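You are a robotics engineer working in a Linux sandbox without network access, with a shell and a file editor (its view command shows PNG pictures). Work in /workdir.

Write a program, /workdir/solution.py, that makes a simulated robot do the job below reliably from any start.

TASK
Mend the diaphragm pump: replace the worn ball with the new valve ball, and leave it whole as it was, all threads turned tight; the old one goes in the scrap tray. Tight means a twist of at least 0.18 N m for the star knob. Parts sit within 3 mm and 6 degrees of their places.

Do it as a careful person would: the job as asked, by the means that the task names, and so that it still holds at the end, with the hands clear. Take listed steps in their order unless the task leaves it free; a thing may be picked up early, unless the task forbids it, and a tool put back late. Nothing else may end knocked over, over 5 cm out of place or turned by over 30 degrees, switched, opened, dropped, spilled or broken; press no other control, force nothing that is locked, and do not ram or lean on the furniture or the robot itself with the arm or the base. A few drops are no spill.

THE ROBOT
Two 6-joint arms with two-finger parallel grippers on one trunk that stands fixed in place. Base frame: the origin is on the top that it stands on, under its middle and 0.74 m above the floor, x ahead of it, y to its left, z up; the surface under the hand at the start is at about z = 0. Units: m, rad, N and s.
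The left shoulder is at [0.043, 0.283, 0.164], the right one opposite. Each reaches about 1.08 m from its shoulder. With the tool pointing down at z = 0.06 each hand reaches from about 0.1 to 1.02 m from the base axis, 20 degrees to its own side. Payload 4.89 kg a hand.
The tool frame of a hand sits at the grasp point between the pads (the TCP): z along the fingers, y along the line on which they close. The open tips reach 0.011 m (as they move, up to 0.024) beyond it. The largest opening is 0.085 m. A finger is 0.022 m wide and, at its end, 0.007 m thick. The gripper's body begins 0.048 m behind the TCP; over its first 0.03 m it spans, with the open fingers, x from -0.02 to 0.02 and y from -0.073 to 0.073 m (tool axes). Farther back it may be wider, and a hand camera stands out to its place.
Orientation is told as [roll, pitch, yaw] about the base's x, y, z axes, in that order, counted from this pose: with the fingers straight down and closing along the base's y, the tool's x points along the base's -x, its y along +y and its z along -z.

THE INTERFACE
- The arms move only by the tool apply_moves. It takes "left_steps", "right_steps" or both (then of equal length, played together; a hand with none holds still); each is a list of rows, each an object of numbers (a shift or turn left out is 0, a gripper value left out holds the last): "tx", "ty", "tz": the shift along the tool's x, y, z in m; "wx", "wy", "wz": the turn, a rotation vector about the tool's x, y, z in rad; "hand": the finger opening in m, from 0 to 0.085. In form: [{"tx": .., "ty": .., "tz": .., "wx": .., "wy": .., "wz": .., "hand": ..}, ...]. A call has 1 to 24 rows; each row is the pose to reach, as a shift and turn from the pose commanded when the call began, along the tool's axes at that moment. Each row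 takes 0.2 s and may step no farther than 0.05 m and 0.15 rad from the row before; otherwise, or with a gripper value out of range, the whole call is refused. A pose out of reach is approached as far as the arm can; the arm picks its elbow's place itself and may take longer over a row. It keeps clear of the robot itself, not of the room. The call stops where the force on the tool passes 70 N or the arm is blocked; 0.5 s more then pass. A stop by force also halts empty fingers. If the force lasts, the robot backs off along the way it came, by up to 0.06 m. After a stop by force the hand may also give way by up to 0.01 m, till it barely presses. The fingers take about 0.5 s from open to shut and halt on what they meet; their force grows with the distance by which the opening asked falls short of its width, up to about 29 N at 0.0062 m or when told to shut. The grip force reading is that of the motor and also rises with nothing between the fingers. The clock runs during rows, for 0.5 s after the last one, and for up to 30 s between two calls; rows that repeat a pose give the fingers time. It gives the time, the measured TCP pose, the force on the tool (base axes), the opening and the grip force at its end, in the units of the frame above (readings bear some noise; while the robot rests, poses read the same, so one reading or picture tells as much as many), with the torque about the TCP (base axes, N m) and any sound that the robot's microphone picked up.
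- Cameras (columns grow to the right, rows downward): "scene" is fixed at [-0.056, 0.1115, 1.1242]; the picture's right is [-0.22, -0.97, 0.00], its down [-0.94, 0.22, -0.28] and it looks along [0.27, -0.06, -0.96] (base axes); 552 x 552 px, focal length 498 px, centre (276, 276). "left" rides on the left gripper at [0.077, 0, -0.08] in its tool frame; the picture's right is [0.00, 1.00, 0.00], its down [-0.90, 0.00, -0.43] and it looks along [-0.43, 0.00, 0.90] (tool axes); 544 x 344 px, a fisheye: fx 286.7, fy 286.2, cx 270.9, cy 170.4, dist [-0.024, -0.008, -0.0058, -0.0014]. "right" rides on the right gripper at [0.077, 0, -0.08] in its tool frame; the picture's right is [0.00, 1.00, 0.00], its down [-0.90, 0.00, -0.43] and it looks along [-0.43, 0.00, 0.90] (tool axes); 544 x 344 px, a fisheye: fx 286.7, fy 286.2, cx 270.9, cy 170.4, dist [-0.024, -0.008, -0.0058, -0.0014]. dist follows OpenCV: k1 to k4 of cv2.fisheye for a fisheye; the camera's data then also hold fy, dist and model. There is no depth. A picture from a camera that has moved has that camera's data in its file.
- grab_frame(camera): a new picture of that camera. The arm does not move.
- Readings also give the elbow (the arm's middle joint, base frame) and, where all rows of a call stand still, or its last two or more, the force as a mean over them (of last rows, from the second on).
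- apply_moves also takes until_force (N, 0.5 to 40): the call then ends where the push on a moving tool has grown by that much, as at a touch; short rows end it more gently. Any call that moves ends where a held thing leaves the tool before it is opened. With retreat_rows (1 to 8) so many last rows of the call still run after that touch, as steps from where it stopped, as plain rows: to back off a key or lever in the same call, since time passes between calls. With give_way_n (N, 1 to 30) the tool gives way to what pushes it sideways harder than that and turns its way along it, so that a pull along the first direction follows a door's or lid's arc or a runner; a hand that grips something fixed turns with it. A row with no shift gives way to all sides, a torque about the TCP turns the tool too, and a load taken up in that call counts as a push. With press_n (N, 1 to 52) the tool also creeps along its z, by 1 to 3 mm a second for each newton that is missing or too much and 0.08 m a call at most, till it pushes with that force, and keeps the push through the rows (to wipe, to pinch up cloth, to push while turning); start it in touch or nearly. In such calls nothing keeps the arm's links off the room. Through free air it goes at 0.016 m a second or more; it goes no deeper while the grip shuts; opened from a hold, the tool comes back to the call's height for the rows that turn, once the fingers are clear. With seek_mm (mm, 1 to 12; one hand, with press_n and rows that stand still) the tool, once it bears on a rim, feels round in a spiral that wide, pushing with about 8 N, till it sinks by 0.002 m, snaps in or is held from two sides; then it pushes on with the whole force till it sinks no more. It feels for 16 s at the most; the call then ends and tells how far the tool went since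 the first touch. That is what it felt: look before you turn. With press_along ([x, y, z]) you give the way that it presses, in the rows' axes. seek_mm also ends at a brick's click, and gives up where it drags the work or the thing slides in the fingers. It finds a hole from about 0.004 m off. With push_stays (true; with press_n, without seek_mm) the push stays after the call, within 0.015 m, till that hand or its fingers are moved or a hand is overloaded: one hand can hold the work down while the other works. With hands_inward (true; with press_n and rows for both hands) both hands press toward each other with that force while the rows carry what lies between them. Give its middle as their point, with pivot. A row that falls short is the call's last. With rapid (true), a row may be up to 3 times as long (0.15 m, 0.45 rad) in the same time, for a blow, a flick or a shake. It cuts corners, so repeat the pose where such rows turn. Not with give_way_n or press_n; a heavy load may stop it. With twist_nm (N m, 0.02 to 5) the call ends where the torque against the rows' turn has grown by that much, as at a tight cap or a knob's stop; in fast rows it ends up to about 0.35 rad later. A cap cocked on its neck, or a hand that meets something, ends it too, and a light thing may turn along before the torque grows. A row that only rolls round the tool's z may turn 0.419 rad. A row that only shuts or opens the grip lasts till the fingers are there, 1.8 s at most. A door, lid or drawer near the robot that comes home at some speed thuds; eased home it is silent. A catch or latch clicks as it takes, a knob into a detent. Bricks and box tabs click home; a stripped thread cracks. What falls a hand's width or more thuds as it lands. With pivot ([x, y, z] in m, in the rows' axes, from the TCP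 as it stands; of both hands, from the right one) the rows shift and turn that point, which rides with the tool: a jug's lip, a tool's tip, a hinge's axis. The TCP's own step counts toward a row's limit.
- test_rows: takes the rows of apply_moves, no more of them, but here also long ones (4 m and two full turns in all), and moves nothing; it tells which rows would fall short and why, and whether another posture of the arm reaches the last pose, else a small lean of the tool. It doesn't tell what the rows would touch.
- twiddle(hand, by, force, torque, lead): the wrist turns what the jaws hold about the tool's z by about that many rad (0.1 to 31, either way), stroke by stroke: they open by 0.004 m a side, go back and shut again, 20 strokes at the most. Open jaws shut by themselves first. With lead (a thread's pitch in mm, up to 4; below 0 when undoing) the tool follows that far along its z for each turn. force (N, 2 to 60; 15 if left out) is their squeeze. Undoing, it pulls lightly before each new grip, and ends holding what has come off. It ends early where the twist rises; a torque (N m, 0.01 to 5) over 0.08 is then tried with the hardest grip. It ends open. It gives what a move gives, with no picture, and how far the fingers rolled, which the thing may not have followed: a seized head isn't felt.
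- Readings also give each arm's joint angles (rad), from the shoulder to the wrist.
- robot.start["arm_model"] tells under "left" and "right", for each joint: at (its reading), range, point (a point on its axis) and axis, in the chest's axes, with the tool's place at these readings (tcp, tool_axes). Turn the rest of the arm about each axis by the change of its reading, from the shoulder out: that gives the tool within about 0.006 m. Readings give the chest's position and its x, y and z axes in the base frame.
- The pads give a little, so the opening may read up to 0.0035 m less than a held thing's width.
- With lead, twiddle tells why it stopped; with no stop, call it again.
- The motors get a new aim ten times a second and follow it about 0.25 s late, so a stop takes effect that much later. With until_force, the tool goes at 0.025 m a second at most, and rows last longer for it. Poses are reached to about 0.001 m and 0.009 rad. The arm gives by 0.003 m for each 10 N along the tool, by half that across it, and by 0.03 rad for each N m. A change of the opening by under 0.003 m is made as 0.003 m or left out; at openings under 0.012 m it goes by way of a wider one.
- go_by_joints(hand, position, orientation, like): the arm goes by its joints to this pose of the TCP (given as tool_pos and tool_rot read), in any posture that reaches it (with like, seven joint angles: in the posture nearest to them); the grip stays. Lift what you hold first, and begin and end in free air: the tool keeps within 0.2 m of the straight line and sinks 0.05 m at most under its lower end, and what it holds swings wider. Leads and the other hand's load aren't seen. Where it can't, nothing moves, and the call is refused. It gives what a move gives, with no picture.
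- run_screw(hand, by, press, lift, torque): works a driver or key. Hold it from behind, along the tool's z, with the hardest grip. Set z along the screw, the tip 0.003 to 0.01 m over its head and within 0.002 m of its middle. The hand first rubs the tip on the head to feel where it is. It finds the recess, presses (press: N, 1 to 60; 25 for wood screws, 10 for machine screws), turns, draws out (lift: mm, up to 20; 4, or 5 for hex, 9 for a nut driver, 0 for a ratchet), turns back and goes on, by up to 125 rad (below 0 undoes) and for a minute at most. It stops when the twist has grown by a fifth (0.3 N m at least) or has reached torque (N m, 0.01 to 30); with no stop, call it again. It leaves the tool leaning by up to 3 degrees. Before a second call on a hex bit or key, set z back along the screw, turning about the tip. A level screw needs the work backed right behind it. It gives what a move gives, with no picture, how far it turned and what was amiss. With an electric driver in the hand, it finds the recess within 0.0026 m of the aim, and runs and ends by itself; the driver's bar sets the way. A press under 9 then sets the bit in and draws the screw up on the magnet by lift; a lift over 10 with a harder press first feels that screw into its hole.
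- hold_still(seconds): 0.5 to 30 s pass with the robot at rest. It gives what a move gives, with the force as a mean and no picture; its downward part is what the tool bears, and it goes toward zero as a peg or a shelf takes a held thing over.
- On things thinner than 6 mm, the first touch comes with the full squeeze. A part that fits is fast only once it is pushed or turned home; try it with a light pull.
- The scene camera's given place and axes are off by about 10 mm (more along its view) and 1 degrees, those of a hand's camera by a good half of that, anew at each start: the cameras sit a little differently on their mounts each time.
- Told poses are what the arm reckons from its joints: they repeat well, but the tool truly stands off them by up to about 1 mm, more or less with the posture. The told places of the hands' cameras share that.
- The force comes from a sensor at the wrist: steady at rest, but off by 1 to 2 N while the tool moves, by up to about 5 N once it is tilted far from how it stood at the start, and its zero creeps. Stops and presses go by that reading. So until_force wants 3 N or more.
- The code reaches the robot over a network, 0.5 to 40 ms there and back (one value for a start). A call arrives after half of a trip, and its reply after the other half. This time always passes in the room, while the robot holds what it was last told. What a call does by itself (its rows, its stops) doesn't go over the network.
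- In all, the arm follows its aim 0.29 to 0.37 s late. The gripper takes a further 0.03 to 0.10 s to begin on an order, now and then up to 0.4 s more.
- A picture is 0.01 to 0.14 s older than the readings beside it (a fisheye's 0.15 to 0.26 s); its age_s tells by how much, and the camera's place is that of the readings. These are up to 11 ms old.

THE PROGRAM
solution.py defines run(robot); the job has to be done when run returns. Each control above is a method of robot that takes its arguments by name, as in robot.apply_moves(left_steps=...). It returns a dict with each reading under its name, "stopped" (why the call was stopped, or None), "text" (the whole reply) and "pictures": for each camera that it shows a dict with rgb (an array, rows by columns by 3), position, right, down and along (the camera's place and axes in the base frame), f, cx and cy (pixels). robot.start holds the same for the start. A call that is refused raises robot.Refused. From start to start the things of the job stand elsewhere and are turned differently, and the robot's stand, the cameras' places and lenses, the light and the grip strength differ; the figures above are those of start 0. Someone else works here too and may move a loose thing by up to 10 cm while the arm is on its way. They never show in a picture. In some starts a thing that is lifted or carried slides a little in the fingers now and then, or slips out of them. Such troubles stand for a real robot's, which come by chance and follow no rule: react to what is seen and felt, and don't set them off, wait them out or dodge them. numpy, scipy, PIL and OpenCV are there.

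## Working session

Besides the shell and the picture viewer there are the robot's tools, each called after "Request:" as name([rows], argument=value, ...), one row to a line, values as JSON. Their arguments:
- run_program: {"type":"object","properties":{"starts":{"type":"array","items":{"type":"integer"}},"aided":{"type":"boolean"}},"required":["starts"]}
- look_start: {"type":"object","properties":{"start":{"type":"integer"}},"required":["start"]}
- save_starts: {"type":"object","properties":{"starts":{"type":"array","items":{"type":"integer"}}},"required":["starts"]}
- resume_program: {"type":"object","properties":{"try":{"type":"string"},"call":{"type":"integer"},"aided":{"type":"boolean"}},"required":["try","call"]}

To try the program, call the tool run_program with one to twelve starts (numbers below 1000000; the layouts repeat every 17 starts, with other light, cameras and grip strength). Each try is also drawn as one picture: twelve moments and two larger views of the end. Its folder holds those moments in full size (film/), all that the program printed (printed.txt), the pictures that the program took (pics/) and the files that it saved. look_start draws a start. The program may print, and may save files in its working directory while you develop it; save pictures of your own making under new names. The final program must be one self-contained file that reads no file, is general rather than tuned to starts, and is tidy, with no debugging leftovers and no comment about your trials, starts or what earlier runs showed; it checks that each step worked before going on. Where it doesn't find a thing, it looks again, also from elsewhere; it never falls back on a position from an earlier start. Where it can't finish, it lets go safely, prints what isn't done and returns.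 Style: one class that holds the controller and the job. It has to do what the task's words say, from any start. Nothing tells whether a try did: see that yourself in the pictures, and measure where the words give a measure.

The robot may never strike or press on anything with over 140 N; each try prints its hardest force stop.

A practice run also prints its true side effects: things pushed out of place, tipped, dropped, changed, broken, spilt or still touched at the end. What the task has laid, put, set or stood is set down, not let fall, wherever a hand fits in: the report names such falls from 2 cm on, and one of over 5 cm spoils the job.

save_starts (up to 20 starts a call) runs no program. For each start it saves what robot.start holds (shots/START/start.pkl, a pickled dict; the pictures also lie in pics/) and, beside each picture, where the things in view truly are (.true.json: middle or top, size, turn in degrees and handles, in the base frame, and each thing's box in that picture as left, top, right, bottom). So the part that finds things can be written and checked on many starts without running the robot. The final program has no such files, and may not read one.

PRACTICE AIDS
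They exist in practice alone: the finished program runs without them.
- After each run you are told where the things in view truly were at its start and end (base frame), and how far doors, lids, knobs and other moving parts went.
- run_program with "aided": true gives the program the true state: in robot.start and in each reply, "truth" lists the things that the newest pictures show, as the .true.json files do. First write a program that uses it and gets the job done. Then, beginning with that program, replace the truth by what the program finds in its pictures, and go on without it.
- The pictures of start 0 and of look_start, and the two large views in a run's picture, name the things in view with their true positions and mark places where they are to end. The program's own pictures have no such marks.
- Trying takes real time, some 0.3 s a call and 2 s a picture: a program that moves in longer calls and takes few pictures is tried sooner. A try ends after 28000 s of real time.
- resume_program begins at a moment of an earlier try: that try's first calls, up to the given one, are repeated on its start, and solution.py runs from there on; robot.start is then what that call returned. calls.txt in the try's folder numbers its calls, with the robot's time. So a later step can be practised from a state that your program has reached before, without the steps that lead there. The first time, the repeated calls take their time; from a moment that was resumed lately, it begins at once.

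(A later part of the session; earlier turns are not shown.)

Request:
run_program(starts=[32,37,45,48,49,54,59,62,65,66,71,76], aided=true)

```text
start 32: the program ran to its end; ended at 780 s after 472 calls; force stops 0; side effects: dp manifold on the floor; picture: runs/049_start32/film.png
truly, at the start (base frame, m): valve ball middle [0.257, -0.148, 0.013], turned -97.0 degrees; outlet manifold middle [0.135, -0.05, 0.149], turned 90.0 degrees; star knob middle [0.135, -0.147, 0.167], turned 90.0 degrees; star knob middle [0.135, 0.049, 0.167], turned 90.0 degrees; scrap tray top [0.04, 0.21, 0.004], turned 90.0 degrees
truly, at the end (base frame, m): valve ball middle [0.135, -0.1, 0.133], turned 90.0 degrees; valve ball middle [0.135, 0.0, 0.133], turned -125.0 degrees; outlet manifold middle [0.847, -0.045, -0.719], turned 163.0 degrees; star knob middle [-0.01, -0.145, 0.011], turned -105.0 degrees; star knob middle [0.072, 0.109, 0.011], turned 71.0 degrees; worn ball middle [0.04, 0.213, 0.017], turned 30.0 degrees; scrap tray top [0.04, 0.21, 0.004], turned 90.0 degrees
the manifold slipped out
the manifold slipped out
END 780 cpu 41

start 37: the program ran to its end; ended at 1194 s after 727 calls; force stops 0; side effects: dp manifold on the floor; picture: runs/049_start37/film.png
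truly, at the start (base frame, m): valve ball middle [0.277, -0.048, 0.013], turned 137.0 degrees; outlet manifold middle [0.135, -0.05, 0.149], turned 90.0 degrees; star knob middle [0.135, -0.147, 0.167], turned 90.0 degrees; star knob middle [0.135, 0.049, 0.167], turned 90.0 degrees; scrap tray top [0.04, 0.21, 0.004], turned 90.0 degrees
truly, at the end (base frame, m): 
the manifold slipped out
the manifold slipped out
END 1194 cpu 138

start 45: the program ran to its end; ended at 1160 s after 583 calls; force stops 0; side effects: dp knob1 is still touched; picture: runs/049_start45/film.png
truly, at the start (base frame, m): valve ball middle [0.228, 0.175, 0.013], turned 155.0 degrees; outlet manifold middle [0.135, -0.05, 0.149], turned 90.0 degrees; star knob middle [0.135, -0.147, 0.167], turned 90.0 degrees; star knob middle [0.135, 0.049, 0.167], turned 90.0 degrees; scrap tray top [0.04, 0.21, 0.004], turned 90.0 degrees
truly, at the end (base frame, m): valve ball middle [0.228, 0.175, 0.013], turned 155.0 degrees; outlet manifold middle [0.135, -0.05, 0.149], turned 90.0 degrees; star knob middle [-0.009, -0.145, 0.011], turned -107.0 degrees; star knob middle [0.064, 0.001, 0.023], turned 3.0 degrees; scrap tray top [0.04, 0.21, 0.004], turned 90.0 degrees
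the first knob slipped out
the manifold slipped out
the manifold slipped out
END 1160 cpu 256

start 48: the program ran to its end; ended at 810 s after 480 calls; force stops 0; side effects: none; picture: runs/049_start48/film.png
truly, at the start (base frame, m): valve ball middle [0.287, -0.052, 0.013], turned -60.0 degrees; outlet manifold middle [0.135, -0.05, 0.149], turned 90.0 degrees; star knob middle [0.135, -0.147, 0.167], turned 90.0 degrees; star knob middle [0.135, 0.049, 0.167], turned 90.0 degrees; scrap tray top [0.04, 0.21, 0.004], turned 90.0 degrees
truly, at the end (base frame, m): valve ball middle [0.135, -0.1, 0.133], turned 90.0 degrees; valve ball middle [0.135, 0.0, 0.133], turned -86.0 degrees; outlet manifold middle [0.135, -0.05, 0.149], turned 90.0 degrees; star knob middle [-0.009, -0.145, 0.011], turned -110.0 degrees; star knob middle [0.073, 0.109, 0.011], turned 70.0 degrees; worn ball middle [0.042, 0.213, 0.017], turned 31.0 degrees; scrap tray top [0.04, 0.21, 0.004], turned 90.0 degrees
the manifold slipped out
the manifold slipped out
END 810 cpu 27

start 49: the program ran to its end; ended at 793 s after 493 calls; force stops 0; side effects: none; picture: runs/049_start49/film.png
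truly, at the start (base frame, m): valve ball middle [0.257, -0.148, 0.013], turned -97.0 degrees; outlet manifold middle [0.135, -0.05, 0.149], turned 90.0 degrees; star knob middle [0.135, -0.147, 0.167], turned 90.0 degrees; star knob middle [0.135, 0.049, 0.167], turned 90.0 degrees; scrap tray top [0.04, 0.21, 0.004], turned 90.0 degrees
truly, at the end (base frame, m): valve ball middle [0.135, -0.1, 0.133], turned 90.0 degrees; valve ball middle [0.135, 0.0, 0.133], turned -130.0 degrees; outlet manifold middle [0.135, -0.049, 0.149], turned 90.0 degrees; star knob middle [-0.009, -0.145, 0.011], turned -107.0 degrees; star knob middle [0.072, 0.11, 0.011], turned 72.0 degrees; worn ball middle [0.041, 0.213, 0.017], turned 30.0 degrees; scrap tray top [0.04, 0.21, 0.004], turned 90.0 degrees
the manifold slipped out
the manifold slipped out
END 793 cpu 46

start 54: the program ran to its end; ended at 750 s after 473 calls; force stops 0; side effects: dp manifold on the floor; picture: runs/049_start54/film.png
truly, at the start (base frame, m): valve ball middle [0.277, -0.048, 0.013], turned 137.0 degrees; outlet manifold middle [0.135, -0.05, 0.149], turned 90.0 degrees; star knob middle [0.135, -0.147, 0.167], turned 90.0 degrees; star knob middle [0.135, 0.049, 0.167], turned 90.0 degrees; scrap tray top [0.04, 0.21, 0.004], turned 90.0 degrees
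truly, at the end (base frame, m): valve ball middle [0.135, -0.1, 0.133], turned 90.0 degrees; valve ball middle [0.135, 0.0, 0.133], turned 108.0 degrees; outlet manifold middle [0.238, 0.25, -0.719], turned 44.0 degrees; star knob middle [-0.01, -0.145, 0.011], turned -108.0 degrees; star knob middle [0.072, 0.111, 0.011], turned 73.0 degrees; worn ball middle [0.041, 0.212, 0.017], turned 30.0 degrees; scrap tray top [0.04, 0.21, 0.004], turned 90.0 degrees
the manifold slipped out
the manifold slipped out
END 750 cpu 50

start 59: the program ran to its end; ended at 904 s after 544 calls; force stops 0; side effects: dp manifold on the floor; picture: runs/049_start59/film.png
truly, at the start (base frame, m): valve ball middle [0.253, 0.045, 0.013], turned 154.0 degrees; outlet manifold middle [0.135, -0.05, 0.149], turned 90.0 degrees; star knob middle [0.135, -0.147, 0.167], turned 90.0 degrees; star knob middle [0.135, 0.049, 0.167], turned 90.0 degrees; scrap tray top [0.04, 0.21, 0.004], turned 90.0 degrees
truly, at the end (base frame, m): valve ball middle [0.135, -0.1, 0.133], turned 90.0 degrees; valve ball middle [0.135, 0.0, 0.133], turned 128.0 degrees; outlet manifold middle [1.282, -0.444, -0.719], turned 90.0 degrees; star knob middle [-0.008, -0.144, 0.011], turned -107.0 degrees; star knob middle [0.073, 0.109, 0.011], turned 65.0 degrees; worn ball middle [0.038, 0.211, 0.017], turned 30.0 degrees; scrap tray top [0.04, 0.21, 0.004], turned 90.0 degrees
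the manifold slipped out
the manifold slipped out
END 904 cpu 58

start 62: the program ran to its end; ended at 649 s after 413 calls; force stops 0; side effects: dp manifold on the floor; picture: runs/049_start62/film.png
truly, at the start (base frame, m): valve ball middle [0.228, 0.175, 0.013], turned 155.0 degrees; outlet manifold middle [0.135, -0.05, 0.149], turned 90.0 degrees; star knob middle [0.135, -0.147, 0.167], turned 90.0 degrees; star knob middle [0.135, 0.049, 0.167], turned 90.0 degrees; scrap tray top [0.04, 0.21, 0.004], turned 90.0 degrees
truly, at the end (base frame, m): valve ball middle [0.135, -0.1, 0.133], turned 90.0 degrees; valve ball middle [0.135, 0.0, 0.133], turned -175.0 degrees; outlet manifold middle [0.66, 0.389, -0.719], turned -82.0 degrees; star knob middle [-0.01, -0.145, 0.011], turned -110.0 degrees; star knob middle [0.073, 0.108, 0.011], turned 72.0 degrees; worn ball middle [0.041, 0.212, 0.017], turned 46.0 degrees; scrap tray top [0.04, 0.21, 0.004], turned 90.0 degrees
the manifold slipped out
the manifold slipped out
END 649 cpu 37

start 65: the program ran to its end; ended at 687 s after 427 calls; force stops 0; side effects: dp manifold on the floor; picture: runs/049_start65/film.png
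truly, at the start (base frame, m): valve ball middle [0.287, -0.052, 0.013], turned -60.0 degrees; outlet manifold middle [0.135, -0.05, 0.149], turned 90.0 degrees; star knob middle [0.135, -0.147, 0.167], turned 90.0 degrees; star knob middle [0.135, 0.049, 0.167], turned 90.0 degrees; scrap tray top [0.04, 0.21, 0.004], turned 90.0 degrees
truly, at the end (base frame, m): valve ball middle [0.135, -0.1, 0.133], turned 86.0 degrees; valve ball middle [0.135, 0.0, 0.133], turned -89.0 degrees; outlet manifold middle [0.424, 0.091, -0.713], turned 63.0 degrees; star knob middle [-0.009, -0.145, 0.011], turned -107.0 degrees; star knob middle [0.072, 0.108, 0.011], turned 68.0 degrees; worn ball middle [0.04, 0.212, 0.017], turned 29.0 degrees; scrap tray top [0.04, 0.21, 0.004], turned 90.0 degrees
the manifold slipped out
the manifold slipped out
the manifold slipped out
END 687 cpu 33

start 66: the program ran to its end; ended at 959 s after 588 calls; force stops 0; side effects: none; picture: runs/049_start66/film.png
truly, at the start (base frame, m): valve ball middle [0.257, -0.148, 0.013], turned -97.0 degrees; outlet manifold middle [0.135, -0.05, 0.149], turned 90.0 degrees; star knob middle [0.135, -0.147, 0.167], turned 90.0 degrees; star knob middle [0.135, 0.049, 0.167], turned 90.0 degrees; scrap tray top [0.04, 0.21, 0.004], turned 90.0 degrees
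truly, at the end (base frame, m): valve ball middle [0.135, -0.1, 0.133], turned 90.0 degrees; valve ball middle [0.135, 0.0, 0.133], turned -126.0 degrees; outlet manifold middle [0.135, -0.05, 0.149], turned 90.0 degrees; star knob middle [-0.01, -0.146, 0.011], turned -103.0 degrees; star knob middle [0.072, 0.109, 0.011], turned 71.0 degrees; worn ball middle [0.038, 0.207, 0.017], turned 30.0 degrees; scrap tray top [0.04, 0.21, 0.004], turned 90.0 degrees
the manifold slipped out
the manifold slipped out
END 959 cpu 55

start 71: the program ran to its end; ended at 1252 s after 731 calls; force stops 0; side effects: none; picture: runs/049_start71/film.png
truly, at the start (base frame, m): valve ball middle [0.277, -0.048, 0.013], turned 137.0 degrees; outlet manifold middle [0.135, -0.05, 0.149], turned 90.0 degrees; star knob middle [0.135, -0.147, 0.167], turned 90.0 degrees; star knob middle [0.135, 0.049, 0.167], turned 90.0 degrees; scrap tray top [0.04, 0.21, 0.004], turned 90.0 degrees
truly, at the end (base frame, m): valve ball middle [0.135, -0.1, 0.133], turned 90.0 degrees; valve ball middle [0.135, 0.0, 0.133], turned 109.0 degrees; outlet manifold middle [0.3, -0.295, 0.021], turned 108.0 degrees; star knob middle [-0.008, -0.145, 0.011], turned -107.0 degrees; star knob middle [0.071, 0.11, 0.011], turned 74.0 degrees; worn ball middle [0.039, 0.205, 0.017], turned 45.0 degrees; scrap tray top [0.04, 0.21, 0.004], turned 90.0 degrees
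the manifold slipped out
the manifold slipped out
END 1252 cpu 98

start 76: the program ran to its end; ended at 1010 s after 613 calls; force stops 0; side effects: none; picture: runs/049_start76/film.png
truly, at the start (base frame, m): valve ball middle [0.253, 0.045, 0.013], turned 155.0 degrees; outlet manifold middle [0.135, -0.05, 0.149], turned 90.0 degrees; star knob middle [0.135, -0.147, 0.167], turned 90.0 degrees; star knob middle [0.135, 0.049, 0.167], turned 90.0 degrees; scrap tray top [0.04, 0.21, 0.004], turned 90.0 degrees
truly, at the end (base frame, m): outlet manifold middle [0.135, -0.05, 0.149], turned 90.0 degrees; star knob middle [-0.01, -0.146, 0.011], turned -107.0 degrees; star knob middle [0.072, 0.11, 0.011], turned 74.0 degrees; worn ball middle [0.039, 0.213, 0.017], turned 30.0 degrees; scrap tray top [0.04, 0.21, 0.004], turned 90.0 degrees
the manifold slipped out
the manifold slipped out
the manifold slipped out
END 1010 cpu 65
```

```bash
cd /workdir; for s in 32 37 45 48 49 54 59 62 65 66 71 76; do echo "== $s"; grep -E "DROP|GUARD \[|FAILED|AFTER GUARD|HOVER new ball.*held new|HOVER manifold.*held manifold" runs/049_start$s/log.txt | cut -c1-170; done
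```

```text
== 32
 104.3 HOVER new ball left held new ball [0.216, 0.18, 0.031, -3.271, 0.0]
 402.5 GUARD [0.349, -0.053, 0.025, -3.146, -0.6] brink [0.354, -0.051]
 426.1 DROP manifold from [0.224, -0.049, 0.141] to ([0.23, -0.047, 0.027], 0, 'way 0.006')
 448.2 AFTER GUARD ([0.23, -0.047, 0.027], 0)
 541.7 HOVER new ball left held new ball [0.134, -0.0, 0.151, -3.924, 0.0]
 600.3 GUARD [0.349, -0.049, 0.025, -3.146, -0.6] brink [0.354, -0.051]
 675.8 GUARD [0.349, -0.049, 0.025, -3.146, -0.6] brink [0.354, -0.051]
 707.7 HOVER manifold right held manifold [0.302, -0.126, 0.063, 3.137, -0.087]
 773.1 DROP manifold from [0.216, -0.076, 0.182] to ([0.847, -0.045, -0.719], 90, 'way 0.632')
 773.1 FAILED close_pump () on the floor
== 37
 100.1 HOVER new ball left held new ball [0.216, 0.18, 0.031, -3.272, 0.0]
 390.5 GUARD [0.348, -0.048, 0.025, -3.146, -0.6] brink [0.353, -0.051]
 414.0 DROP manifold from [0.224, -0.05, 0.182] to ([0.318, -0.063, 0.021], 90, 'way 0.095')
 435.7 AFTER GUARD ([0.304, -0.067, 0.021], 90)
 530.2 HOVER new ball left held new ball [0.134, 0.001, 0.151, -3.926, 0.0]
 621.4 HOVER manifold right held manifold [0.278, -0.054, 0.062, 3.137, 0.346]
 686.3 DROP manifold from [0.171, -0.044, 0.181] to None
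1188.8 FAILED close_pump () practice time is up
== 45
 938.5 GUARD [0.345, -0.052, 0.025, -3.145, -0.6] brink [0.35, -0.051]
 959.8 DROP manifold from [0.159, -0.047, 0.182] to ([0.135, -0.049, 0.155], 3, 'way 0.024')
 981.4 AFTER GUARD ([0.135, -0.049, 0.155], 3)
1021.4 GUARD [0.345, -0.051, 0.025, -3.145, -0.6] brink [0.35, -0.051]
1091.8 GUARD [0.345, -0.051, 0.025, -3.145, -0.6] brink [0.35, -0.051]
1112.1 DROP manifold from [0.16, -0.048, 0.182] to ([0.135, -0.05, 0.149], 0, 'way 0.025')
1133.8 AFTER GUARD ([0.135, -0.05, 0.149], 0)
1149.2 FAILED take_off ('manifold',) it takes too long
1149.2 FAILED review ('pump', ('worn ball', 'sound ball')) it takes too long
1149.2 FAILED scrap () it takes too long
1149.2 FAILED fill_seats () it takes too long
1149.2 FAILED close_pump () it takes too long
== 48
  99.0 HOVER new ball left held new ball [0.216, 0.18, 0.031, -3.273, 0.0]
 397.9 GUARD [0.349, -0.047, 0.025, -3.142, -0.6] brink [0.354, -0.05]
 420.1 DROP manifold from [0.16, -0.047, 0.182] to ([0.136, -0.05, 0.149], 0, 'way 0.024')
 441.9 AFTER GUARD ([0.136, -0.05, 0.149], 0)
 481.9 GUARD [0.349, -0.05, 0.025, -3.142, -0.6] brink [0.354, -0.05]
 504.4 DROP manifold from [0.161, -0.047, 0.182] to ([0.135, -0.05, 0.149], 0, 'way 0.026')
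 526.4 AFTER GUARD ([0.135, -0.05, 0.149], 0)
 566.3 GUARD [0.349, -0.05, 0.025, -3.142, -0.6] brink [0.354, -0.05]
 587.1 HOVER manifold right held manifold [0.252, -0.054, 0.056, 1.57, 0.0]
 691.7 HOVER new ball left held new ball [0.135, 0.001, 0.151, -3.926, 0.0]
 750.4 GUARD [0.349, -0.052, 0.025, -3.142, -0.6] brink [0.354, -0.05]
 771.1 HOVER manifold right held manifold [0.135, -0.05, 0.178, -1.571, 0.0]
== 49
 102.0 HOVER new ball left held new ball [0.216, 0.18, 0.031, -3.272, 0.0]
 393.4 GUARD [0.349, -0.048, 0.025, -3.145, -0.6] brink [0.354, -0.05]
 418.6 DROP manifold from [0.224, -0.05, 0.155] to ([0.23, -0.023, 0.027], 0, 'way 0.027')
 440.4 AFTER GUARD ([0.23, -0.023, 0.027], 0)
 532.0 HOVER new ball left held new ball [0.135, 0.001, 0.151, -3.925, 0.0]
 590.6 GUARD [0.349, -0.037, 0.025, -3.145, -0.6] brink [0.354, -0.05]
 623.7 HOVER manifold right held manifold [0.302, -0.063, 0.063, 3.138, -0.087]
 688.2 DROP manifold from [0.188, -0.046, 0.183] to ([0.313, -0.051, 0.027], 0, 'way 0.125')
 761.5 HOVER manifold right held manifold [0.135, -0.05, 0.178, -1.574, 0.0]
== 54
  99.3 HOVER new ball left held new ball [0.216, 0.18, 0.031, -3.274, 0.0]
 393.9 GUARD [0.349, -0.052, 0.025, -3.145, -0.6] brink [0.354, -0.051]
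 416.8 DROP manifold from [0.224, -0.049, 0.168] to ([0.304, -0.044, 0.029], 128, 'way 0.080')
 438.3 AFTER GUARD ([0.294, -0.037, 0.021], 90)
 552.0 HOVER new ball left held new ball [0.134, -0.001, 0.151, -3.926, 0.0]
 674.9 HOVER manifold right held manifold [0.275, -0.054, 0.062, 3.138, -0.785]
 742.9 DROP manifold from [0.199, -0.043, 0.182] to ([0.238, 0.25, -0.719], 90, 'way 0.295')
 742.9 FAILED close_pump () on the floor
== 59
  99.2 HOVER new ball left held new ball [0.216, 0.18, 0.031, -3.268, 0.0]
 396.6 GUARD [0.346, -0.052, 0.025, -3.143, -0.6] brink [0.351, -0.051]
 419.1 DROP manifold from [0.212, -0.048, 0.182] to ([0.312, -0.039, 0.03], 139, 'way 0.101')
 441.0 AFTER GUARD []
 556.2 HOVER new ball left held new ball [0.134, -0.0, 0.151, -3.923, 0.0]
 622.6 HOVER manifold right held manifold [0.306, -0.281, 0.034, 1.569, 0.087]
 787.6 HOVER manifold right held manifold [0.234, -0.675, 0.063, -0.002, -0.258]
 849.8 GUARD [0.345, -0.091, 0.025, -3.143, -0.6] brink [0.351, -0.051]
 879.8 DROP manifold from [0.408, -0.355, 0.182] to ([1.282, -0.444, -0.719], 90, 'way 0.878')
 879.8 FAILED close_pump () on the floor
== 62
 373.1 GUARD [0.349, -0.053, 0.025, -3.146, -0.6] brink [0.354, -0.051]
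 394.8 DROP manifold from [0.185, -0.047, 0.182] to ([0.306, -0.083, 0.021], 90, 'way 0.126')
 416.4 AFTER GUARD ([0.29, -0.086, 0.021], 90)
 529.2 HOVER new ball left held new ball [0.135, 0.0, 0.151, -2.353, 0.0]
 577.3 HOVER manifold right held manifold [0.279, -0.054, 0.061, 3.137, -0.785]
 642.2 DROP manifold from [0.186, -0.043, 0.182] to ([0.66, 0.389, -0.719], 90, 'way 0.642')
 642.2 FAILED close_pump () on the floor
== 65
  99.3 HOVER new ball left held new ball [0.216, 0.18, 0.031, -3.272, 0.0]
 389.4 GUARD [0.348, -0.052, 0.025, -3.143, -0.6] brink [0.353, -0.051]
 465.8 GUARD [0.348, -0.051, 0.025, -3.143, -0.6] brink [0.353, -0.051]
 487.8 DROP manifold from [0.185, -0.047, 0.182] to ([0.287, -0.032, 0.027], 0, 'way 0.103')
 509.4 AFTER GUARD ([0.285, -0.031, 0.027], 0)
 621.3 HOVER new ball left held new ball [0.136, -0.001, 0.151, -3.923, 0.0]
 680.8 DROP manifold from [0.158, -0.043, 0.182] to ([0.424, 0.091, -0.713], 0, 'way 0.298')
 680.8 FAILED close_pump () on the floor
== 66
 100.6 HOVER new ball left held new ball [0.216, 0.18, 0.031, -3.271, 0.0]
 388.6 GUARD [0.345, -0.047, 0.025, -3.142, -0.6] brink [0.35, -0.049]
 410.6 DROP manifold from [0.216, -0.042, 0.169] to None
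 432.0 AFTER GUARD []
 543.8 HOVER new ball left held new ball [0.134, 0.001, 0.151, -3.925, 0.0]
 617.9 HOVER manifold right held manifold [0.243, -0.637, 0.034, -1.571, 0.087]
 756.4 HOVER manifold right held manifold [0.216, -0.657, 0.063, 0.523, -0.258]
 816.5 GUARD [0.345, -0.089, 0.025, -3.142, -0.6] brink [0.35, -0.049]
 844.6 DROP manifold from [0.348, -0.536, 0.182] to ([0.341, -0.551, 0.027], 0, 'way 0.016')
 865.2 AFTER GUARD ([0.341, -0.551, 0.027], 0)
 929.9 HOVER manifold right held manifold [0.134, -0.049, 0.178, -1.571, 0.0]
== 71
 101.6 HOVER new ball left held new ball [0.216, 0.18, 0.031, -3.269, 0.0]
 408.7 GUARD [0.348, -0.053, 0.025, -3.145, -0.6] brink [0.353, -0.051]
 432.4 DROP manifold from [0.225, -0.05, 0.155] to ([0.283, -0.057, 0.021], 90, 'way 0.058')
 454.6 AFTER GUARD ([0.283, -0.057, 0.021], 90)
 549.8 HOVER new ball left held new ball [0.135, -0.001, 0.151, -0.779, 0.0]
 636.5 HOVER manifold right held manifold [0.278, -0.054, 0.062, 3.138, 0.433]
 702.7 GUARD [0.348, -0.053, 0.025, -3.145, -0.6] brink [0.353, -0.051]
 730.2 DROP manifold from [0.16, -0.048, 0.183] to ([0.301, -0.044, 0.027], 180, 'way 0.141')
 752.3 AFTER GUARD ([0.29, -0.041, 0.027], 180)
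 853.7 HOVER manifold right held manifold [-0.09, -0.182, 0.034, 1.568, 0.087]
 968.4 HOVER manifold right held manifold [0.306, -0.275, 0.034, 1.568, 0.087]
1151.1 HOVER manifold right held manifold [-0.054, -0.162, 0.063, -0.003, -0.258]
1182.7 HOVER manifold right held manifold [0.234, -0.675, 0.063, -0.003, -0.258]
1191.1 HOVER manifold right held manifold [0.099, -0.72, 0.063, -0.003, -0.258]
1200.3 HOVER manifold right held manifold [0.297, -0.675, 0.063, -0.003, -0.258]
1212.6 HOVER manifold right held manifold [0.027, -0.702, 0.063, -0.003, -0.258]
1220.3 HOVER manifold right held manifold [0.153, -0.693, 0.063, -0.003, -0.258]
1234.3 HOVER manifold right held manifold [0.317, -0.279, 0.065, -0.003, -0.087]
1245.2 FAILED close_pump () practice time is up
== 76
  99.0 HOVER new ball left held new ball [0.216, 0.18, 0.031, -3.269, 0.0]
 394.0 GUARD [0.346, -0.047, 0.025, -3.141, -0.6] brink [0.351, -0.049]
 417.2 DROP manifold from [0.225, -0.05, 0.155] to ([0.228, -0.051, 0.027], 0, 'way 0.003')
 440.9 AFTER GUARD ([0.228, -0.051, 0.027], 0)
 532.7 HOVER new ball left held new ball [0.134, 0.001, 0.151, -3.925, 0.0]
 591.2 GUARD [0.346, -0.05, 0.025, -3.141, -0.6] brink [0.351, -0.049]
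 619.2 HOVER manifold right held manifold [0.303, -0.018, 0.063, 0.001, 0.175]
 733.3 DROP manifold from [0.148, -0.045, 0.182] to ([0.288, 0.068, 0.021], 90, 'way 0.180')
 895.6 HOVER manifold left held manifold [0.297, 0.081, 0.063, 0.002, -0.258]
 978.9 HOVER manifold left held manifold [0.134, -0.049, 0.178, -1.569, 0.0]
```

```bash
cd /workdir; awk '$1>1100' runs/049_start71/log.txt | grep -v -E "LOOK|CPU" | cut -c1-210 | head -90
```

```text
1101.6     apply_moves 6 {} right [0.1343, -0.0502, 0.25, 3.4632, -0.0] w 0.0563 F [-0.5, -0.2, -0.3] T [0.04, -0.06, 0.0]  
1102.6     hold_still 0 {'seconds': 0.5} right [0.1344, -0.0503, 0.2501, 3.4622, -0.001] w 0.0563 F [0.0, -0.5, -0.7] T [0.08, 0.0, 0.0]  
1107.1     apply_moves 18 {} right [0.1344, -0.0503, 0.2498, 1.374, -0.004] w 0.0563 F [0.0, -0.3, -0.2] T [0.04, 0.01, -0.01]  
1108.1     hold_still 0 {'seconds': 0.5} right [0.1344, -0.0503, 0.2498, 1.375, -0.004] w 0.0563 F [0.2, 0.0, -0.5] T [0.01, 0.03, -0.01]  
1112.6     apply_moves 18 {} right [0.1344, -0.0507, 0.2504, -0.724, 0.002] w 0.0563 F [-0.5, -0.1, -0.3] T [0.02, -0.05, -0.01]  
1113.6     hold_still 0 {'seconds': 0.5} right [0.1344, -0.0507, 0.2504, -0.724, 0.002] w 0.0563 F [-0.7, -0.6, -0.2] T [0.08, -0.09, -0.01]  
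1113.6 LOCATE new ball 3 1.00 [0.135, -0.0, 0.133]
1113.6 FOUND new ball [0.135, -0.0, 0.133] err [-0.5, -0.4, 0.0] yaw -0.0 tilt 0/23 []
1113.6 LOCATE sound ball 3 1.00 [0.134, -0.1, 0.133]
1113.6 FOUND sound ball [0.134, -0.1, 0.133] err [-0.8, -0.4, 0.0] yaw -0.0 tilt 0/0 []
1113.6 STEP fill_seats ()
1113.6 GUARD False brink [0.353, -0.051]
1117.8     apply_moves 15 {} right [0.311, -0.2718, 0.0641, 0.0263, 0.878] w 0.0563 F [1.8, -0.8, 0.9] T [0.04, 0.06, -0.08]  
1117.8 HOVER manifold right held None [0.265, -0.273, 0.025, 0.029, 0.873]
1118.8     hold_still 0 {'seconds': 0.5} right [0.3109, -0.2718, 0.0644, 0.0263, 0.875] w 0.0563 F [2.1, -1.1, 0.6] T [0.07, 0.12, -0.12]  
1118.8 AGAIN manifold [0.205, -0.274, 0.021] err [-2.1, -0.8, 0.2] yaw -0.4 tilt 90/90 [(-0.03, 0.0)]
1120.2     apply_moves 3 {} right [0.2929, -0.2715, 0.0484, 0.0263, 0.875] w 0.0563 F [2.0, -1.5, 0.6] T [0.1, 0.12, -0.16]  
1121.1     apply_moves 1 {} right [0.2918, -0.2717, 0.0472, 0.0263, 0.875] w 0.0563 F [2.1, -1.0, 0.4] T [0.06, 0.15, -0.1]  
1124.2     apply_moves 12 {'until_force': 4} right [0.2658, -0.2724, 0.0255, 0.0315, 0.871] w 0.0563 F [1.8, -0.8, 0.4] T [0.05, 0.14, -0.09]  
1126.1     apply_moves 1 {} right [0.2659, -0.2724, 0.0256, 0.0305, 0.869] w 0.0345 F [1.9, -1.3, 0.8] T [0.1, 0.12, -0.14]  
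1128.0     apply_moves 6 {} right [0.3109, -0.2711, 0.0639, 0.0315, 0.866] w 0.0345 F [1.3, -1.1, -2.9] T [0.06, -0.03, -0.13]  
1128.0 TAKE manifold True 
1137.5     apply_moves 20 {} right [0.4708, -0.236, 0.2246, 0.0348, 0.831] w 0.0345 F [2.4, -1.2, -2.9] T [0.08, 0.09, -0.13]  
1142.2     apply_moves 20 {} right [0.2363, -0.1483, 0.2248, 0.019, 0.539] w 0.0345 F [1.7, -0.8, -2.9] T [0.07, 0.1, -0.06]  
1147.0     apply_moves 20 {} right [0.0884, -0.1966, 0.1706, 0.0271, 0.305] w 0.0336 F [10.1, 4.3, -1.1] T [0.01, 0.1, 0.51]  
1151.1     apply_moves 17 {} right [-0.0706, -0.1621, 0.119, -0.0048, -0.256] w 0.0307 F [-0.5, 0.1, -3.8] T [0.03, -0.16, 0.0]  
1151.1 HOVER manifold right held manifold [-0.054, -0.162, 0.063, -0.003, -0.258]
1152.4     apply_moves 3 {} right [-0.0605, -0.1627, 0.0876, -0.0052, -0.256] w 0.0307 F [-0.8, -0.3, -0.2] T [0.11, -0.17, -0.01]  
1153.4     apply_moves 1 {} right [-0.0597, -0.1617, 0.0863, -0.0035, -0.258] w 0.0304 F [-1.2, -0.6, -0.9] T [0.14, -0.09, 0.05]  
1155.0     apply_moves 21 {'until_force': 3} right [-0.0587, -0.1614, 0.0828, -0.005, -0.26] w 0.0296 F [-1.2, 0.5, -1.8] T [0.06, -0.14, 0.02] stopped in row 6 (right hand): the force on the tool changed by as
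1156.6     apply_moves 4 {} right [-0.069, -0.1616, 0.1205, -0.0045, -0.262] w 0.0296 F [-0.7, 0.2, -4.2] T [-0.02, -0.22, -0.03]  
1156.6 PUT manifold False manifold
1163.8     apply_moves 20 {} right [-0.042, -0.1499, 0.3863, -0.005, -0.262] w 0.0296 F [-1.2, -0.1, -3.8] T [0.02, -0.28, -0.01]  
1168.6     apply_moves 20 {} right [0.2367, -0.2014, 0.3867, -0.005, -0.262] w 0.0296 F [-1.3, 0.7, -3.9] T [-0.1, -0.28, -0.03]  
1173.3     apply_moves 20 {} right [0.3326, -0.4598, 0.3868, -0.0055, -0.257] w 0.0296 F [-0.9, 0.6, -3.8] T [-0.09, -0.23, -0.03]  
1178.0     apply_moves 20 {} right [0.1618, -0.6701, 0.3876, -0.006, -0.255] w 0.0296 F [-0.4, 0.0, -3.9] T [0.0, -0.17, -0.01]  
1182.7     apply_moves 20 {} right [0.2192, -0.6744, 0.1206, -0.005, -0.26] w 0.0296 F [-0.8, -0.1, -3.6] T [0.01, -0.21, 0.0]  
1182.7 HOVER manifold right held manifold [0.234, -0.675, 0.063, -0.003, -0.258]
1184.1     apply_moves 3 {} right [0.2282, -0.6755, 0.0871, -0.005, -0.26] w 0.0296 F [-1.2, 0.3, -3.4] T [-0.02, -0.25, -0.01]  
1185.6     apply_moves 21 {'until_force': 3} right [0.2292, -0.6751, 0.0829, -0.005, -0.26] w 0.0296 F [-0.8, 0.2, -3.7] T [-0.01, -0.2, -0.01] stopped in row 5 (right hand): the force on the tool changed by as
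1187.1     apply_moves 4 {} right [0.219, -0.6745, 0.1208, -0.005, -0.26] w 0.0296 F [-0.4, 0.5, -4.7] T [-0.06, -0.18, -0.05]  
1187.1 PUT manifold False manifold
1191.1     apply_moves 10 {} right [0.0839, -0.7202, 0.121, -0.0033, -0.257] w 0.0296 F [-0.5, 0.2, -3.7] T [-0.02, -0.17, -0.02]  
1191.1 HOVER manifold right held manifold [0.099, -0.72, 0.063, -0.003, -0.258]
1192.4     apply_moves 3 {} right [0.093, -0.72, 0.0866, -0.0038, -0.257] w 0.0296 F [-0.9, 0.3, -3.5] T [-0.04, -0.22, -0.02]  
1193.9     apply_moves 21 {'until_force': 3} right [0.0946, -0.7195, 0.0829, -0.0033, -0.257] w 0.0296 F [-1.4, 0.1, -3.3] T [0.0, -0.27, 0.0] stopped in row 5 (right hand): the force on the tool changed by as 
1195.4     apply_moves 4 {} right [0.0844, -0.7198, 0.1208, -0.0033, -0.257] w 0.0296 F [-0.3, 0.3, -3.6] T [-0.04, -0.16, -0.03]  
1195.4 PUT manifold False manifold
1200.3     apply_moves 15 {} right [0.282, -0.6753, 0.1206, -0.0033, -0.257] w 0.0296 F [-1.2, 0.2, -4.2] T [-0.03, -0.29, -0.02]  
1200.3 HOVER manifold right held manifold [0.297, -0.675, 0.063, -0.003, -0.258]
1201.7     apply_moves 3 {} right [0.2907, -0.6742, 0.0873, -0.004, -0.259] w 0.0296 F [-0.7, -0.2, -3.5] T [0.03, -0.18, 0.0]  
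1202.6     apply_moves 1 {} right [0.2914, -0.6752, 0.0869, -0.004, -0.259] w 0.0296 F [-0.7, 0.1, -3.3] T [-0.01, -0.18, 0.0]  
1204.3     apply_moves 21 {'until_force': 3} right [0.2927, -0.6749, 0.0824, -0.0022, -0.257] w 0.0296 F [-0.7, 0.2, -3.4] T [0.0, -0.18, -0.01] stopped in row 6 (right hand): the force on the tool changed by a
1205.8     apply_moves 4 {} right [0.2822, -0.6749, 0.1208, -0.0027, -0.256] w 0.0296 F [-0.4, 0.2, -4.1] T [-0.01, -0.16, -0.02]  
1205.8 PUT manifold False manifold
1211.6     apply_moves 20 {} right [0.0242, -0.7067, 0.1201, -0.0027, -0.256] w 0.0296 F [-0.7, 0.3, -3.6] T [-0.02, -0.2, -0.02]  
1212.6     apply_moves 1 {} right [0.0121, -0.7023, 0.1211, -0.003, -0.262] w 0.0296 F [-0.6, 0.4, -3.7] T [-0.03, -0.19, -0.02]  
1212.6 HOVER manifold right held manifold [0.027, -0.702, 0.063, -0.003, -0.258]
1213.9     apply_moves 3 {} right [0.0208, -0.7019, 0.0867, -0.001, -0.262] w 0.0296 F [-0.9, 0.1, -3.0] T [-0.01, -0.2, 0.0]  
1215.5     apply_moves 21 {'until_force': 3} right [0.0217, -0.7021, 0.0829, -0.002, -0.26] w 0.0296 F [-1.1, 0.3, -2.7] T [0.13, -0.21, 0.0] stopped in row 6 (right hand): the force on the tool changed by as m
1217.0     apply_moves 4 {} right [0.0118, -0.7014, 0.1203, -0.003, -0.262] w 0.0296 F [-1.0, 0.4, -4.2] T [-0.03, -0.26, -0.03]  
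1217.0 PUT manifold False manifold
1220.3     apply_moves 9 {} right [0.1385, -0.6932, 0.1204, -0.0022, -0.255] w 0.0296 F [-1.4, 0.1, -3.7] T [-0.02, -0.3, -0.02]  
1220.3 HOVER manifold right held manifold [0.153, -0.693, 0.063, -0.003, -0.258]
1221.6     apply_moves 3 {} right [0.1472, -0.6928, 0.0869, -0.0025, -0.259] w 0.0296 F [-0.8, 0.4, -3.7] T [-0.04, -0.21, -0.01]  
1223.2     apply_moves 21 {'until_force': 3} right [0.1478, -0.6932, 0.0827, -0.0023, -0.26] w 0.0296 F [-1.3, 0.0, -3.5] T [0.02, -0.29, -0.01] stopped in row 5 (right hand): the force on the tool changed by a
1224.7     apply_moves 4 {} right [0.1381, -0.6931, 0.1203, -0.0023, -0.26] w 0.0296 F [-0.7, 0.7, -4.1] T [-0.08, -0.22, -0.05]  
1224.7 PUT manifold False manifold
1224.7 NOT IN REACH [0.308, -0.279, 0.057, -0.003, -0.258] t: row 4 (row 4: the arm would meet the robot's body; short by 0.025 m and 0.0 rad; no clear posture reaches the last pose f
1230.4     apply_moves 20 {} right [0.3363, -0.4941, 0.1213, -0.0023, -0.164] w 0.0296 F [-0.5, -0.4, -3.7] T [0.07, -0.18, 0.0]  
1234.3     apply_moves 16 {} right [0.3114, -0.2796, 0.1252, -0.0046, -0.082] w 0.0296 F [-0.3, -0.2, -3.9] T [0.04, -0.15, -0.01]  
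1234.3 HOVER manifold right held manifold [0.317, -0.279, 0.065, -0.003, -0.087]
1235.6     apply_moves 3 {} right [0.3149, -0.2788, 0.0907, -0.0053, -0.087] w 0.0296 F [-0.8, 0.2, -3.1] T [-0.03, -0.2, 0.0]  
1238.2     apply_moves 21 {'until_force': 3} right [0.3159, -0.2785, 0.0789, -0.0052, -0.086] w 0.0296 F [-0.2, 0.1, -3.0] T [0.08, -0.11, -0.01] stopped in row 10 (right hand): the force on the tool changed by
1239.3     apply_moves 1 {} right [0.3163, -0.2791, 0.0791, -0.0052, -0.086] w 0.0563 F [-0.3, 0.0, -0.3] T [0.0, -0.05, 0.0]  
1240.8     apply_moves 4 {} right [0.312, -0.2791, 0.1251, -0.0052, -0.087] w 0.0563 F [-0.3, -0.6, -0.3] T [0.09, -0.03, -0.01]  
1240.8 SEARCH manifold [0.306, -0.279, 0.004] []
1245.2     apply_moves 18 {} right [0.3061, -0.2798, 0.2501, -1.576, 0.007] w 0.0563 F [-0.2, 0.1, -0.4] T [-0.02, -0.01, -0.01]  
1245.2 FAILED close_pump () practice time is up
1245.2 DONE close_pump None
1246.2     apply_moves 1 {} right [0.3061, -0.2796, 0.2501, -1.576, -0.002] w 0.0505 F [-0.1, 0.0, -0.6] T [-0.01, 0.0, -0.02]  
1247.1     apply_moves 1 {} right [0.3063, -0.2787, 0.2502, -1.576, -0.002] w 0.0505 F [-0.1, 0.0, -0.3] T [0.0, 0.0, -0.01]  
1251.8     apply_moves 19 {} right [0.4205, -0.4196, 0.42, 0.005, -0.0] w 0.0505 F [-0.3, 0.5, -0.1] T [-0.08, -0.03, -0.01]  
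```

```bash
cd /workdir; grep -v "^ *[0-9.]*     " runs/049_start45/log.txt | awk '$1>150 && $1<945' | grep -v -E "LOOK|NOT IN REACH|LOCATE" | cut -c1-170 | head -120
```

```text
 187.4 TAKE first knob True 
 194.2 STOP stopped in row 5 (left hand): the held thing left the tool; the commanded pose is now the measured one [0.074, 0.105, 0.204, -1.129, -0.004]
 194.2 SEARCH first knob [0.074, 0.105, 0.0] []
 210.1 CPU 15.9 ['travel', 'venture', 'venture', 'follow', 'send', 'send']
 251.2 CPU 14.7 ['travel', 'venture', 'venture', 'follow', 'send', 'send']
 292.4 CPU 16.2 ['travel', 'venture', 'venture', 'follow', 'send', 'send']
 333.8 CPU 14.7 ['travel', 'venture', 'venture', 'follow', 'send', 'send']
 366.9 CPU 15.0 ['travel', 'venture', 'venture', 'follow', 'send', 'send']
 404.1 CPU 16.6 ['travel', 'venture', 'venture', 'follow', 'send', 'send']
 434.1 CPU 15.0 ['travel', 'venture', 'venture', 'follow', 'send', 'send']
 465.4 CPU 11.0 ['travel', 'venture', 'venture', 'follow', 'send', 'send']
 503.2 CPU 13.9 ['travel', 'venture', 'venture', 'follow', 'send', 'send']
 524.6 CPU 9.8 ['travel', 'venture', 'venture', 'follow', 'send', 'send']
 553.4 CPU 7.2 ['travel', 'venture', 'venture', 'follow', 'send', 'send']
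 579.5 CPU 15.7 ['travel', 'venture', 'venture', 'follow', 'send', 'send']
 613.5 CPU 8.3 ['travel', 'venture', 'venture', 'follow', 'send', 'send']
 648.5 CPU 13.6 ['travel', 'venture', 'venture', 'follow', 'send', 'send']
 676.7 CPU 11.9 ['travel', 'venture', 'venture', 'follow', 'send', 'send']
 716.4 CPU 10.3 ['travel', 'venture', 'venture', 'follow', 'send', 'send']
 741.8 CPU 4.6 ['travel', 'venture', 'venture', 'follow', 'send', 'send']
 766.9 FOUND after 50 first knob [0.065, -0.018, 0.007] err [1.1, -8.5, -6.1] yaw 10.9 tilt 50/86 [(0.75, 0.6), (0.74, 0.5)]
 766.9 DONE take_off True
 766.9 STEP take_off ('second knob',)
 766.9 CPU 12.0 ['travel', 'venture', 'venture', 'follow', 'send', 'send']
 795.2 HOVER second knob right held None [0.134, -0.148, 0.184, -0.945, 0.0]
 796.2 AGAIN second knob [0.134, -0.148, 0.155] err [-0.9, 0.6, -1.3] yaw -0.1 tilt 0/0 [(0.88, 1.0)]
 896.4 TAKE second knob True 
 902.7 HOVER second knob right held second knob [-0.009, -0.144, 0.029, 3.77, 0.0]
 911.8 AGAIN second knob [-0.009, -0.143, 0.0] err [-0.7, 0.6, 0.0] yaw -0.0 tilt 0/0 [(0.81, 1.0)]
 911.8 PUT second knob True None
 911.8 DONE take_off True
 911.8 STEP take_off ('manifold',)
 932.5 HOVER manifold left held None [0.345, -0.052, 0.025, -3.145, -0.6]
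 938.5 GUARD [0.345, -0.052, 0.025, -3.145, -0.6] brink [0.35, -0.051]
 944.3 HOVER manifold right held None [0.134, -0.05, 0.178, 1.568, 0.0]
```

```bash
cd /workdir; awk '$1>752 && $1<792' runs/048_start28/log.txt | grep -v -E "LOOK|CPU" | cut -c1-200 | head -40; for s in 59 66; do echo == $s; grep -v "^ *[0-9.]*     " runs/049_start$s/log.txt | awk '$1>600 && $1<860' | grep -E "HOVER|PUT|FOUND after|NOT IN" | cut -c1-150 | head -24; done
```

```text
 753.0     apply_moves 12 {'until_force': 4} right [0.2575, -0.2129, 0.0255, -0.2039, 0.875] w 0.0565 F [-0.8, -0.2, 1.7] T [0.02, -0.23, 0.0]  
 754.6     apply_moves 1 {} right [0.2576, -0.2127, 0.0256, -0.2039, 0.875] w 0.0344 F [-0.5, -0.5, 1.9] T [0.0, -0.2, -0.07]  
 756.5     apply_moves 6 {} right [0.3024, -0.2222, 0.0645, -0.2039, 0.873] w 0.0336 F [-1.7, -0.4, -2.3] T [0.03, -0.3, -0.03]  
 756.5 TAKE manifold True 
 761.2     apply_moves 14 {} right [0.2551, -0.1975, 0.1211, -0.007, -0.256] w 0.03 F [0.6, 0.0, -3.3] T [0.03, 0.14, 0.0]  
 761.2 HOVER manifold right held manifold [0.27, -0.198, 0.063, -0.003, -0.258]
 762.4     apply_moves 3 {} right [0.2641, -0.1976, 0.0861, 0.0005, -0.262] w 0.03 F [-0.1, 0.6, -3.1] T [-0.09, 0.05, -0.01]  
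 764.2     apply_moves 21 {'until_force': 3} right [0.2662, -0.1982, 0.0806, -0.009, -0.258] w 0.03 F [-0.1, 0.9, -2.1] T [-0.14, 0.08, -0.01] stopped in row 6 (right hand): the force on the tool chan
 765.7     apply_moves 4 {} right [0.255, -0.1985, 0.1207, -0.009, -0.26] w 0.03 F [0.2, 0.4, -3.5] T [-0.06, 0.07, 0.0]  
 765.7 PUT manifold False manifold
 768.3     apply_moves 4 {} right [0.3002, -0.1796, 0.1209, 0.0, -0.257] w 0.03 F [-0.7, 0.1, -3.2] T [-0.02, -0.06, -0.01]  
 768.3 HOVER manifold right held manifold [0.315, -0.18, 0.063, -0.003, -0.258]
 769.5     apply_moves 3 {} right [0.3088, -0.1801, 0.0868, 0.0, -0.257] w 0.03 F [0.3, 0.4, -3.1] T [-0.06, 0.08, 0.01]  
 771.6     apply_moves 21 {'until_force': 3} right [0.3112, -0.1804, 0.0803, 0.0015, -0.257] w 0.03 F [-0.3, 0.5, -2.9] T [-0.09, 0.03, -0.01] stopped in row 7 (right hand): the force on the tool chan
 773.0     apply_moves 4 {} right [0.3, -0.1801, 0.1204, 0.002, -0.257] w 0.03 F [-0.3, 0.2, -3.9] T [-0.01, -0.01, 0.0]  
 773.0 PUT manifold False manifold
 779.2     apply_moves 20 {} right [0.3784, -0.4497, 0.1207, -0.007, -0.257] w 0.03 F [-0.2, 0.7, -2.8] T [-0.11, 0.04, -0.01]  
 783.9     apply_moves 20 {} right [0.2305, -0.6679, 0.1208, -0.009, -0.258] w 0.03 F [0.1, 0.7, -2.9] T [-0.08, 0.07, -0.02]  
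 784.7     apply_moves 1 {} right [0.2189, -0.6747, 0.1206, -0.009, -0.258] w 0.03 F [0.3, 0.8, -3.1] T [-0.1, 0.1, -0.02]  
 784.7 HOVER manifold right held manifold [0.234, -0.675, 0.063, -0.003, -0.258]
 786.0     apply_moves 3 {} right [0.2283, -0.6753, 0.0873, 0.0, -0.256] w 0.03 F [-0.8, 0.6, -2.6] T [-0.1, -0.03, -0.02]  
 788.5     apply_moves 21 {'until_force': 3} right [0.231, -0.6755, 0.0764, 0.0007, -0.254] w 0.03 F [0.6, 1.0, -2.6] T [-0.14, 0.14, -0.02] stopped in row 10 (right hand): the force on the tool chang
 789.5     apply_moves 1 {} right [0.2308, -0.675, 0.0766, 0.001, -0.257] w 0.0565 F [0.1, 0.6, 0.3] T [-0.08, 0.04, -0.01]  
 791.0     apply_moves 4 {} right [0.2191, -0.6748, 0.1206, 0.0005, -0.257] w 0.0565 F [0.1, 0.2, -0.5] T [-0.04, -0.01, -0.01]  
 791.0 SEARCH manifold [0.234, -0.675, 0.0] []
== 59
 602.6 HOVER manifold left held None None
 608.9 HOVER manifold right held None [0.288, -0.041, 0.033, 1.528, 0.0]
 622.6 HOVER manifold right held manifold [0.306, -0.281, 0.034, 1.569, 0.087]
 646.5 FOUND after 3 manifold [0.306, -0.284, 0.054] NO TRUTH [(0.65, -1.0), (0.41, 1.0)]
 646.5 PUT manifold True None
 655.0 HOVER manifold right held None [0.346, -0.284, 0.047, -0.001, 0.0]
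 701.4 FOUND after 6 manifold [0.207, -0.285, 0.021] err [-1.6, -0.5, 0.2] yaw 0.3 tilt 90/90 [(0.69, -0.0), (0.65, -0.1)]
 729.0 HOVER manifold right held None [0.267, -0.284, 0.025, 0.005, 0.873]
 746.6 FOUND after 3 manifold [0.207, -0.284, 0.021] err [-1.4, -0.3, 0.2] yaw 0.2 tilt 90/90 [(0.69, -0.0), (0.25, -0.1)]
 769.3 HOVER manifold right held None [0.267, -0.284, 0.025, 0.003, 0.873]
 787.6 HOVER manifold right held manifold [0.234, -0.675, 0.063, -0.002, -0.258]
 806.9 FOUND after 2 manifold [0.273, -0.676, 0.0] err [0.3, -0.6, 0.0] yaw 0.1 tilt 0/0 [(0.56, 1.0), (0.44, -1.0)]
 806.9 PUT manifold True None
 844.3 HOVER manifold left held None [0.345, -0.091, 0.025, -3.143, -0.6]
 855.7 HOVER manifold right held None [0.273, -0.676, 0.056, -1.569, 0.0]
== 66
 617.9 HOVER manifold right held manifold [0.243, -0.637, 0.034, -1.571, 0.087]
 634.6 FOUND after 2 manifold [0.244, -0.634, 0.054] err [0.8, 1.1, 0.0] yaw 0.1 tilt 180/180 [(0.75, -1.0), (0.5, 1.0)]
 634.6 PUT manifold True None
 640.1 HOVER manifold right held None [0.284, -0.634, 0.047, 0.002, 0.0]
 674.5 FOUND after 4 manifold [0.146, -0.635, 0.021] err [-0.9, 0.5, 0.2] yaw -0.4 tilt 90/90 [(0.8, -0.0), (0.2, 1.0)]
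 703.0 HOVER manifold right held None [0.206, -0.634, 0.025, 0.011, 0.873]
 714.3 FOUND after 2 manifold [0.145, -0.634, 0.021] err [-1.1, 0.7, 0.2] yaw -0.4 tilt 90/90 [(0.8, -0.0), (0.2, 1.0)]
 742.7 HOVER manifold right held None [0.206, -0.634, 0.025, 0.011, 0.873]
 756.4 HOVER manifold right held manifold [0.216, -0.657, 0.063, 0.523, -0.258]
 774.7 FOUND after 2 manifold [0.193, -0.669, 0.0] err [-0.2, 0.5, 0.0] yaw 0.6 tilt 0/0 [(0.78, 1.0), (0.55, -1.0)]
 774.7 PUT manifold True None
 811.3 HOVER manifold left held None [0.345, -0.089, 0.025, -3.142, -0.6]
 820.9 HOVER manifold right held None [0.193, -0.669, 0.056, -1.037, 0.0]
```

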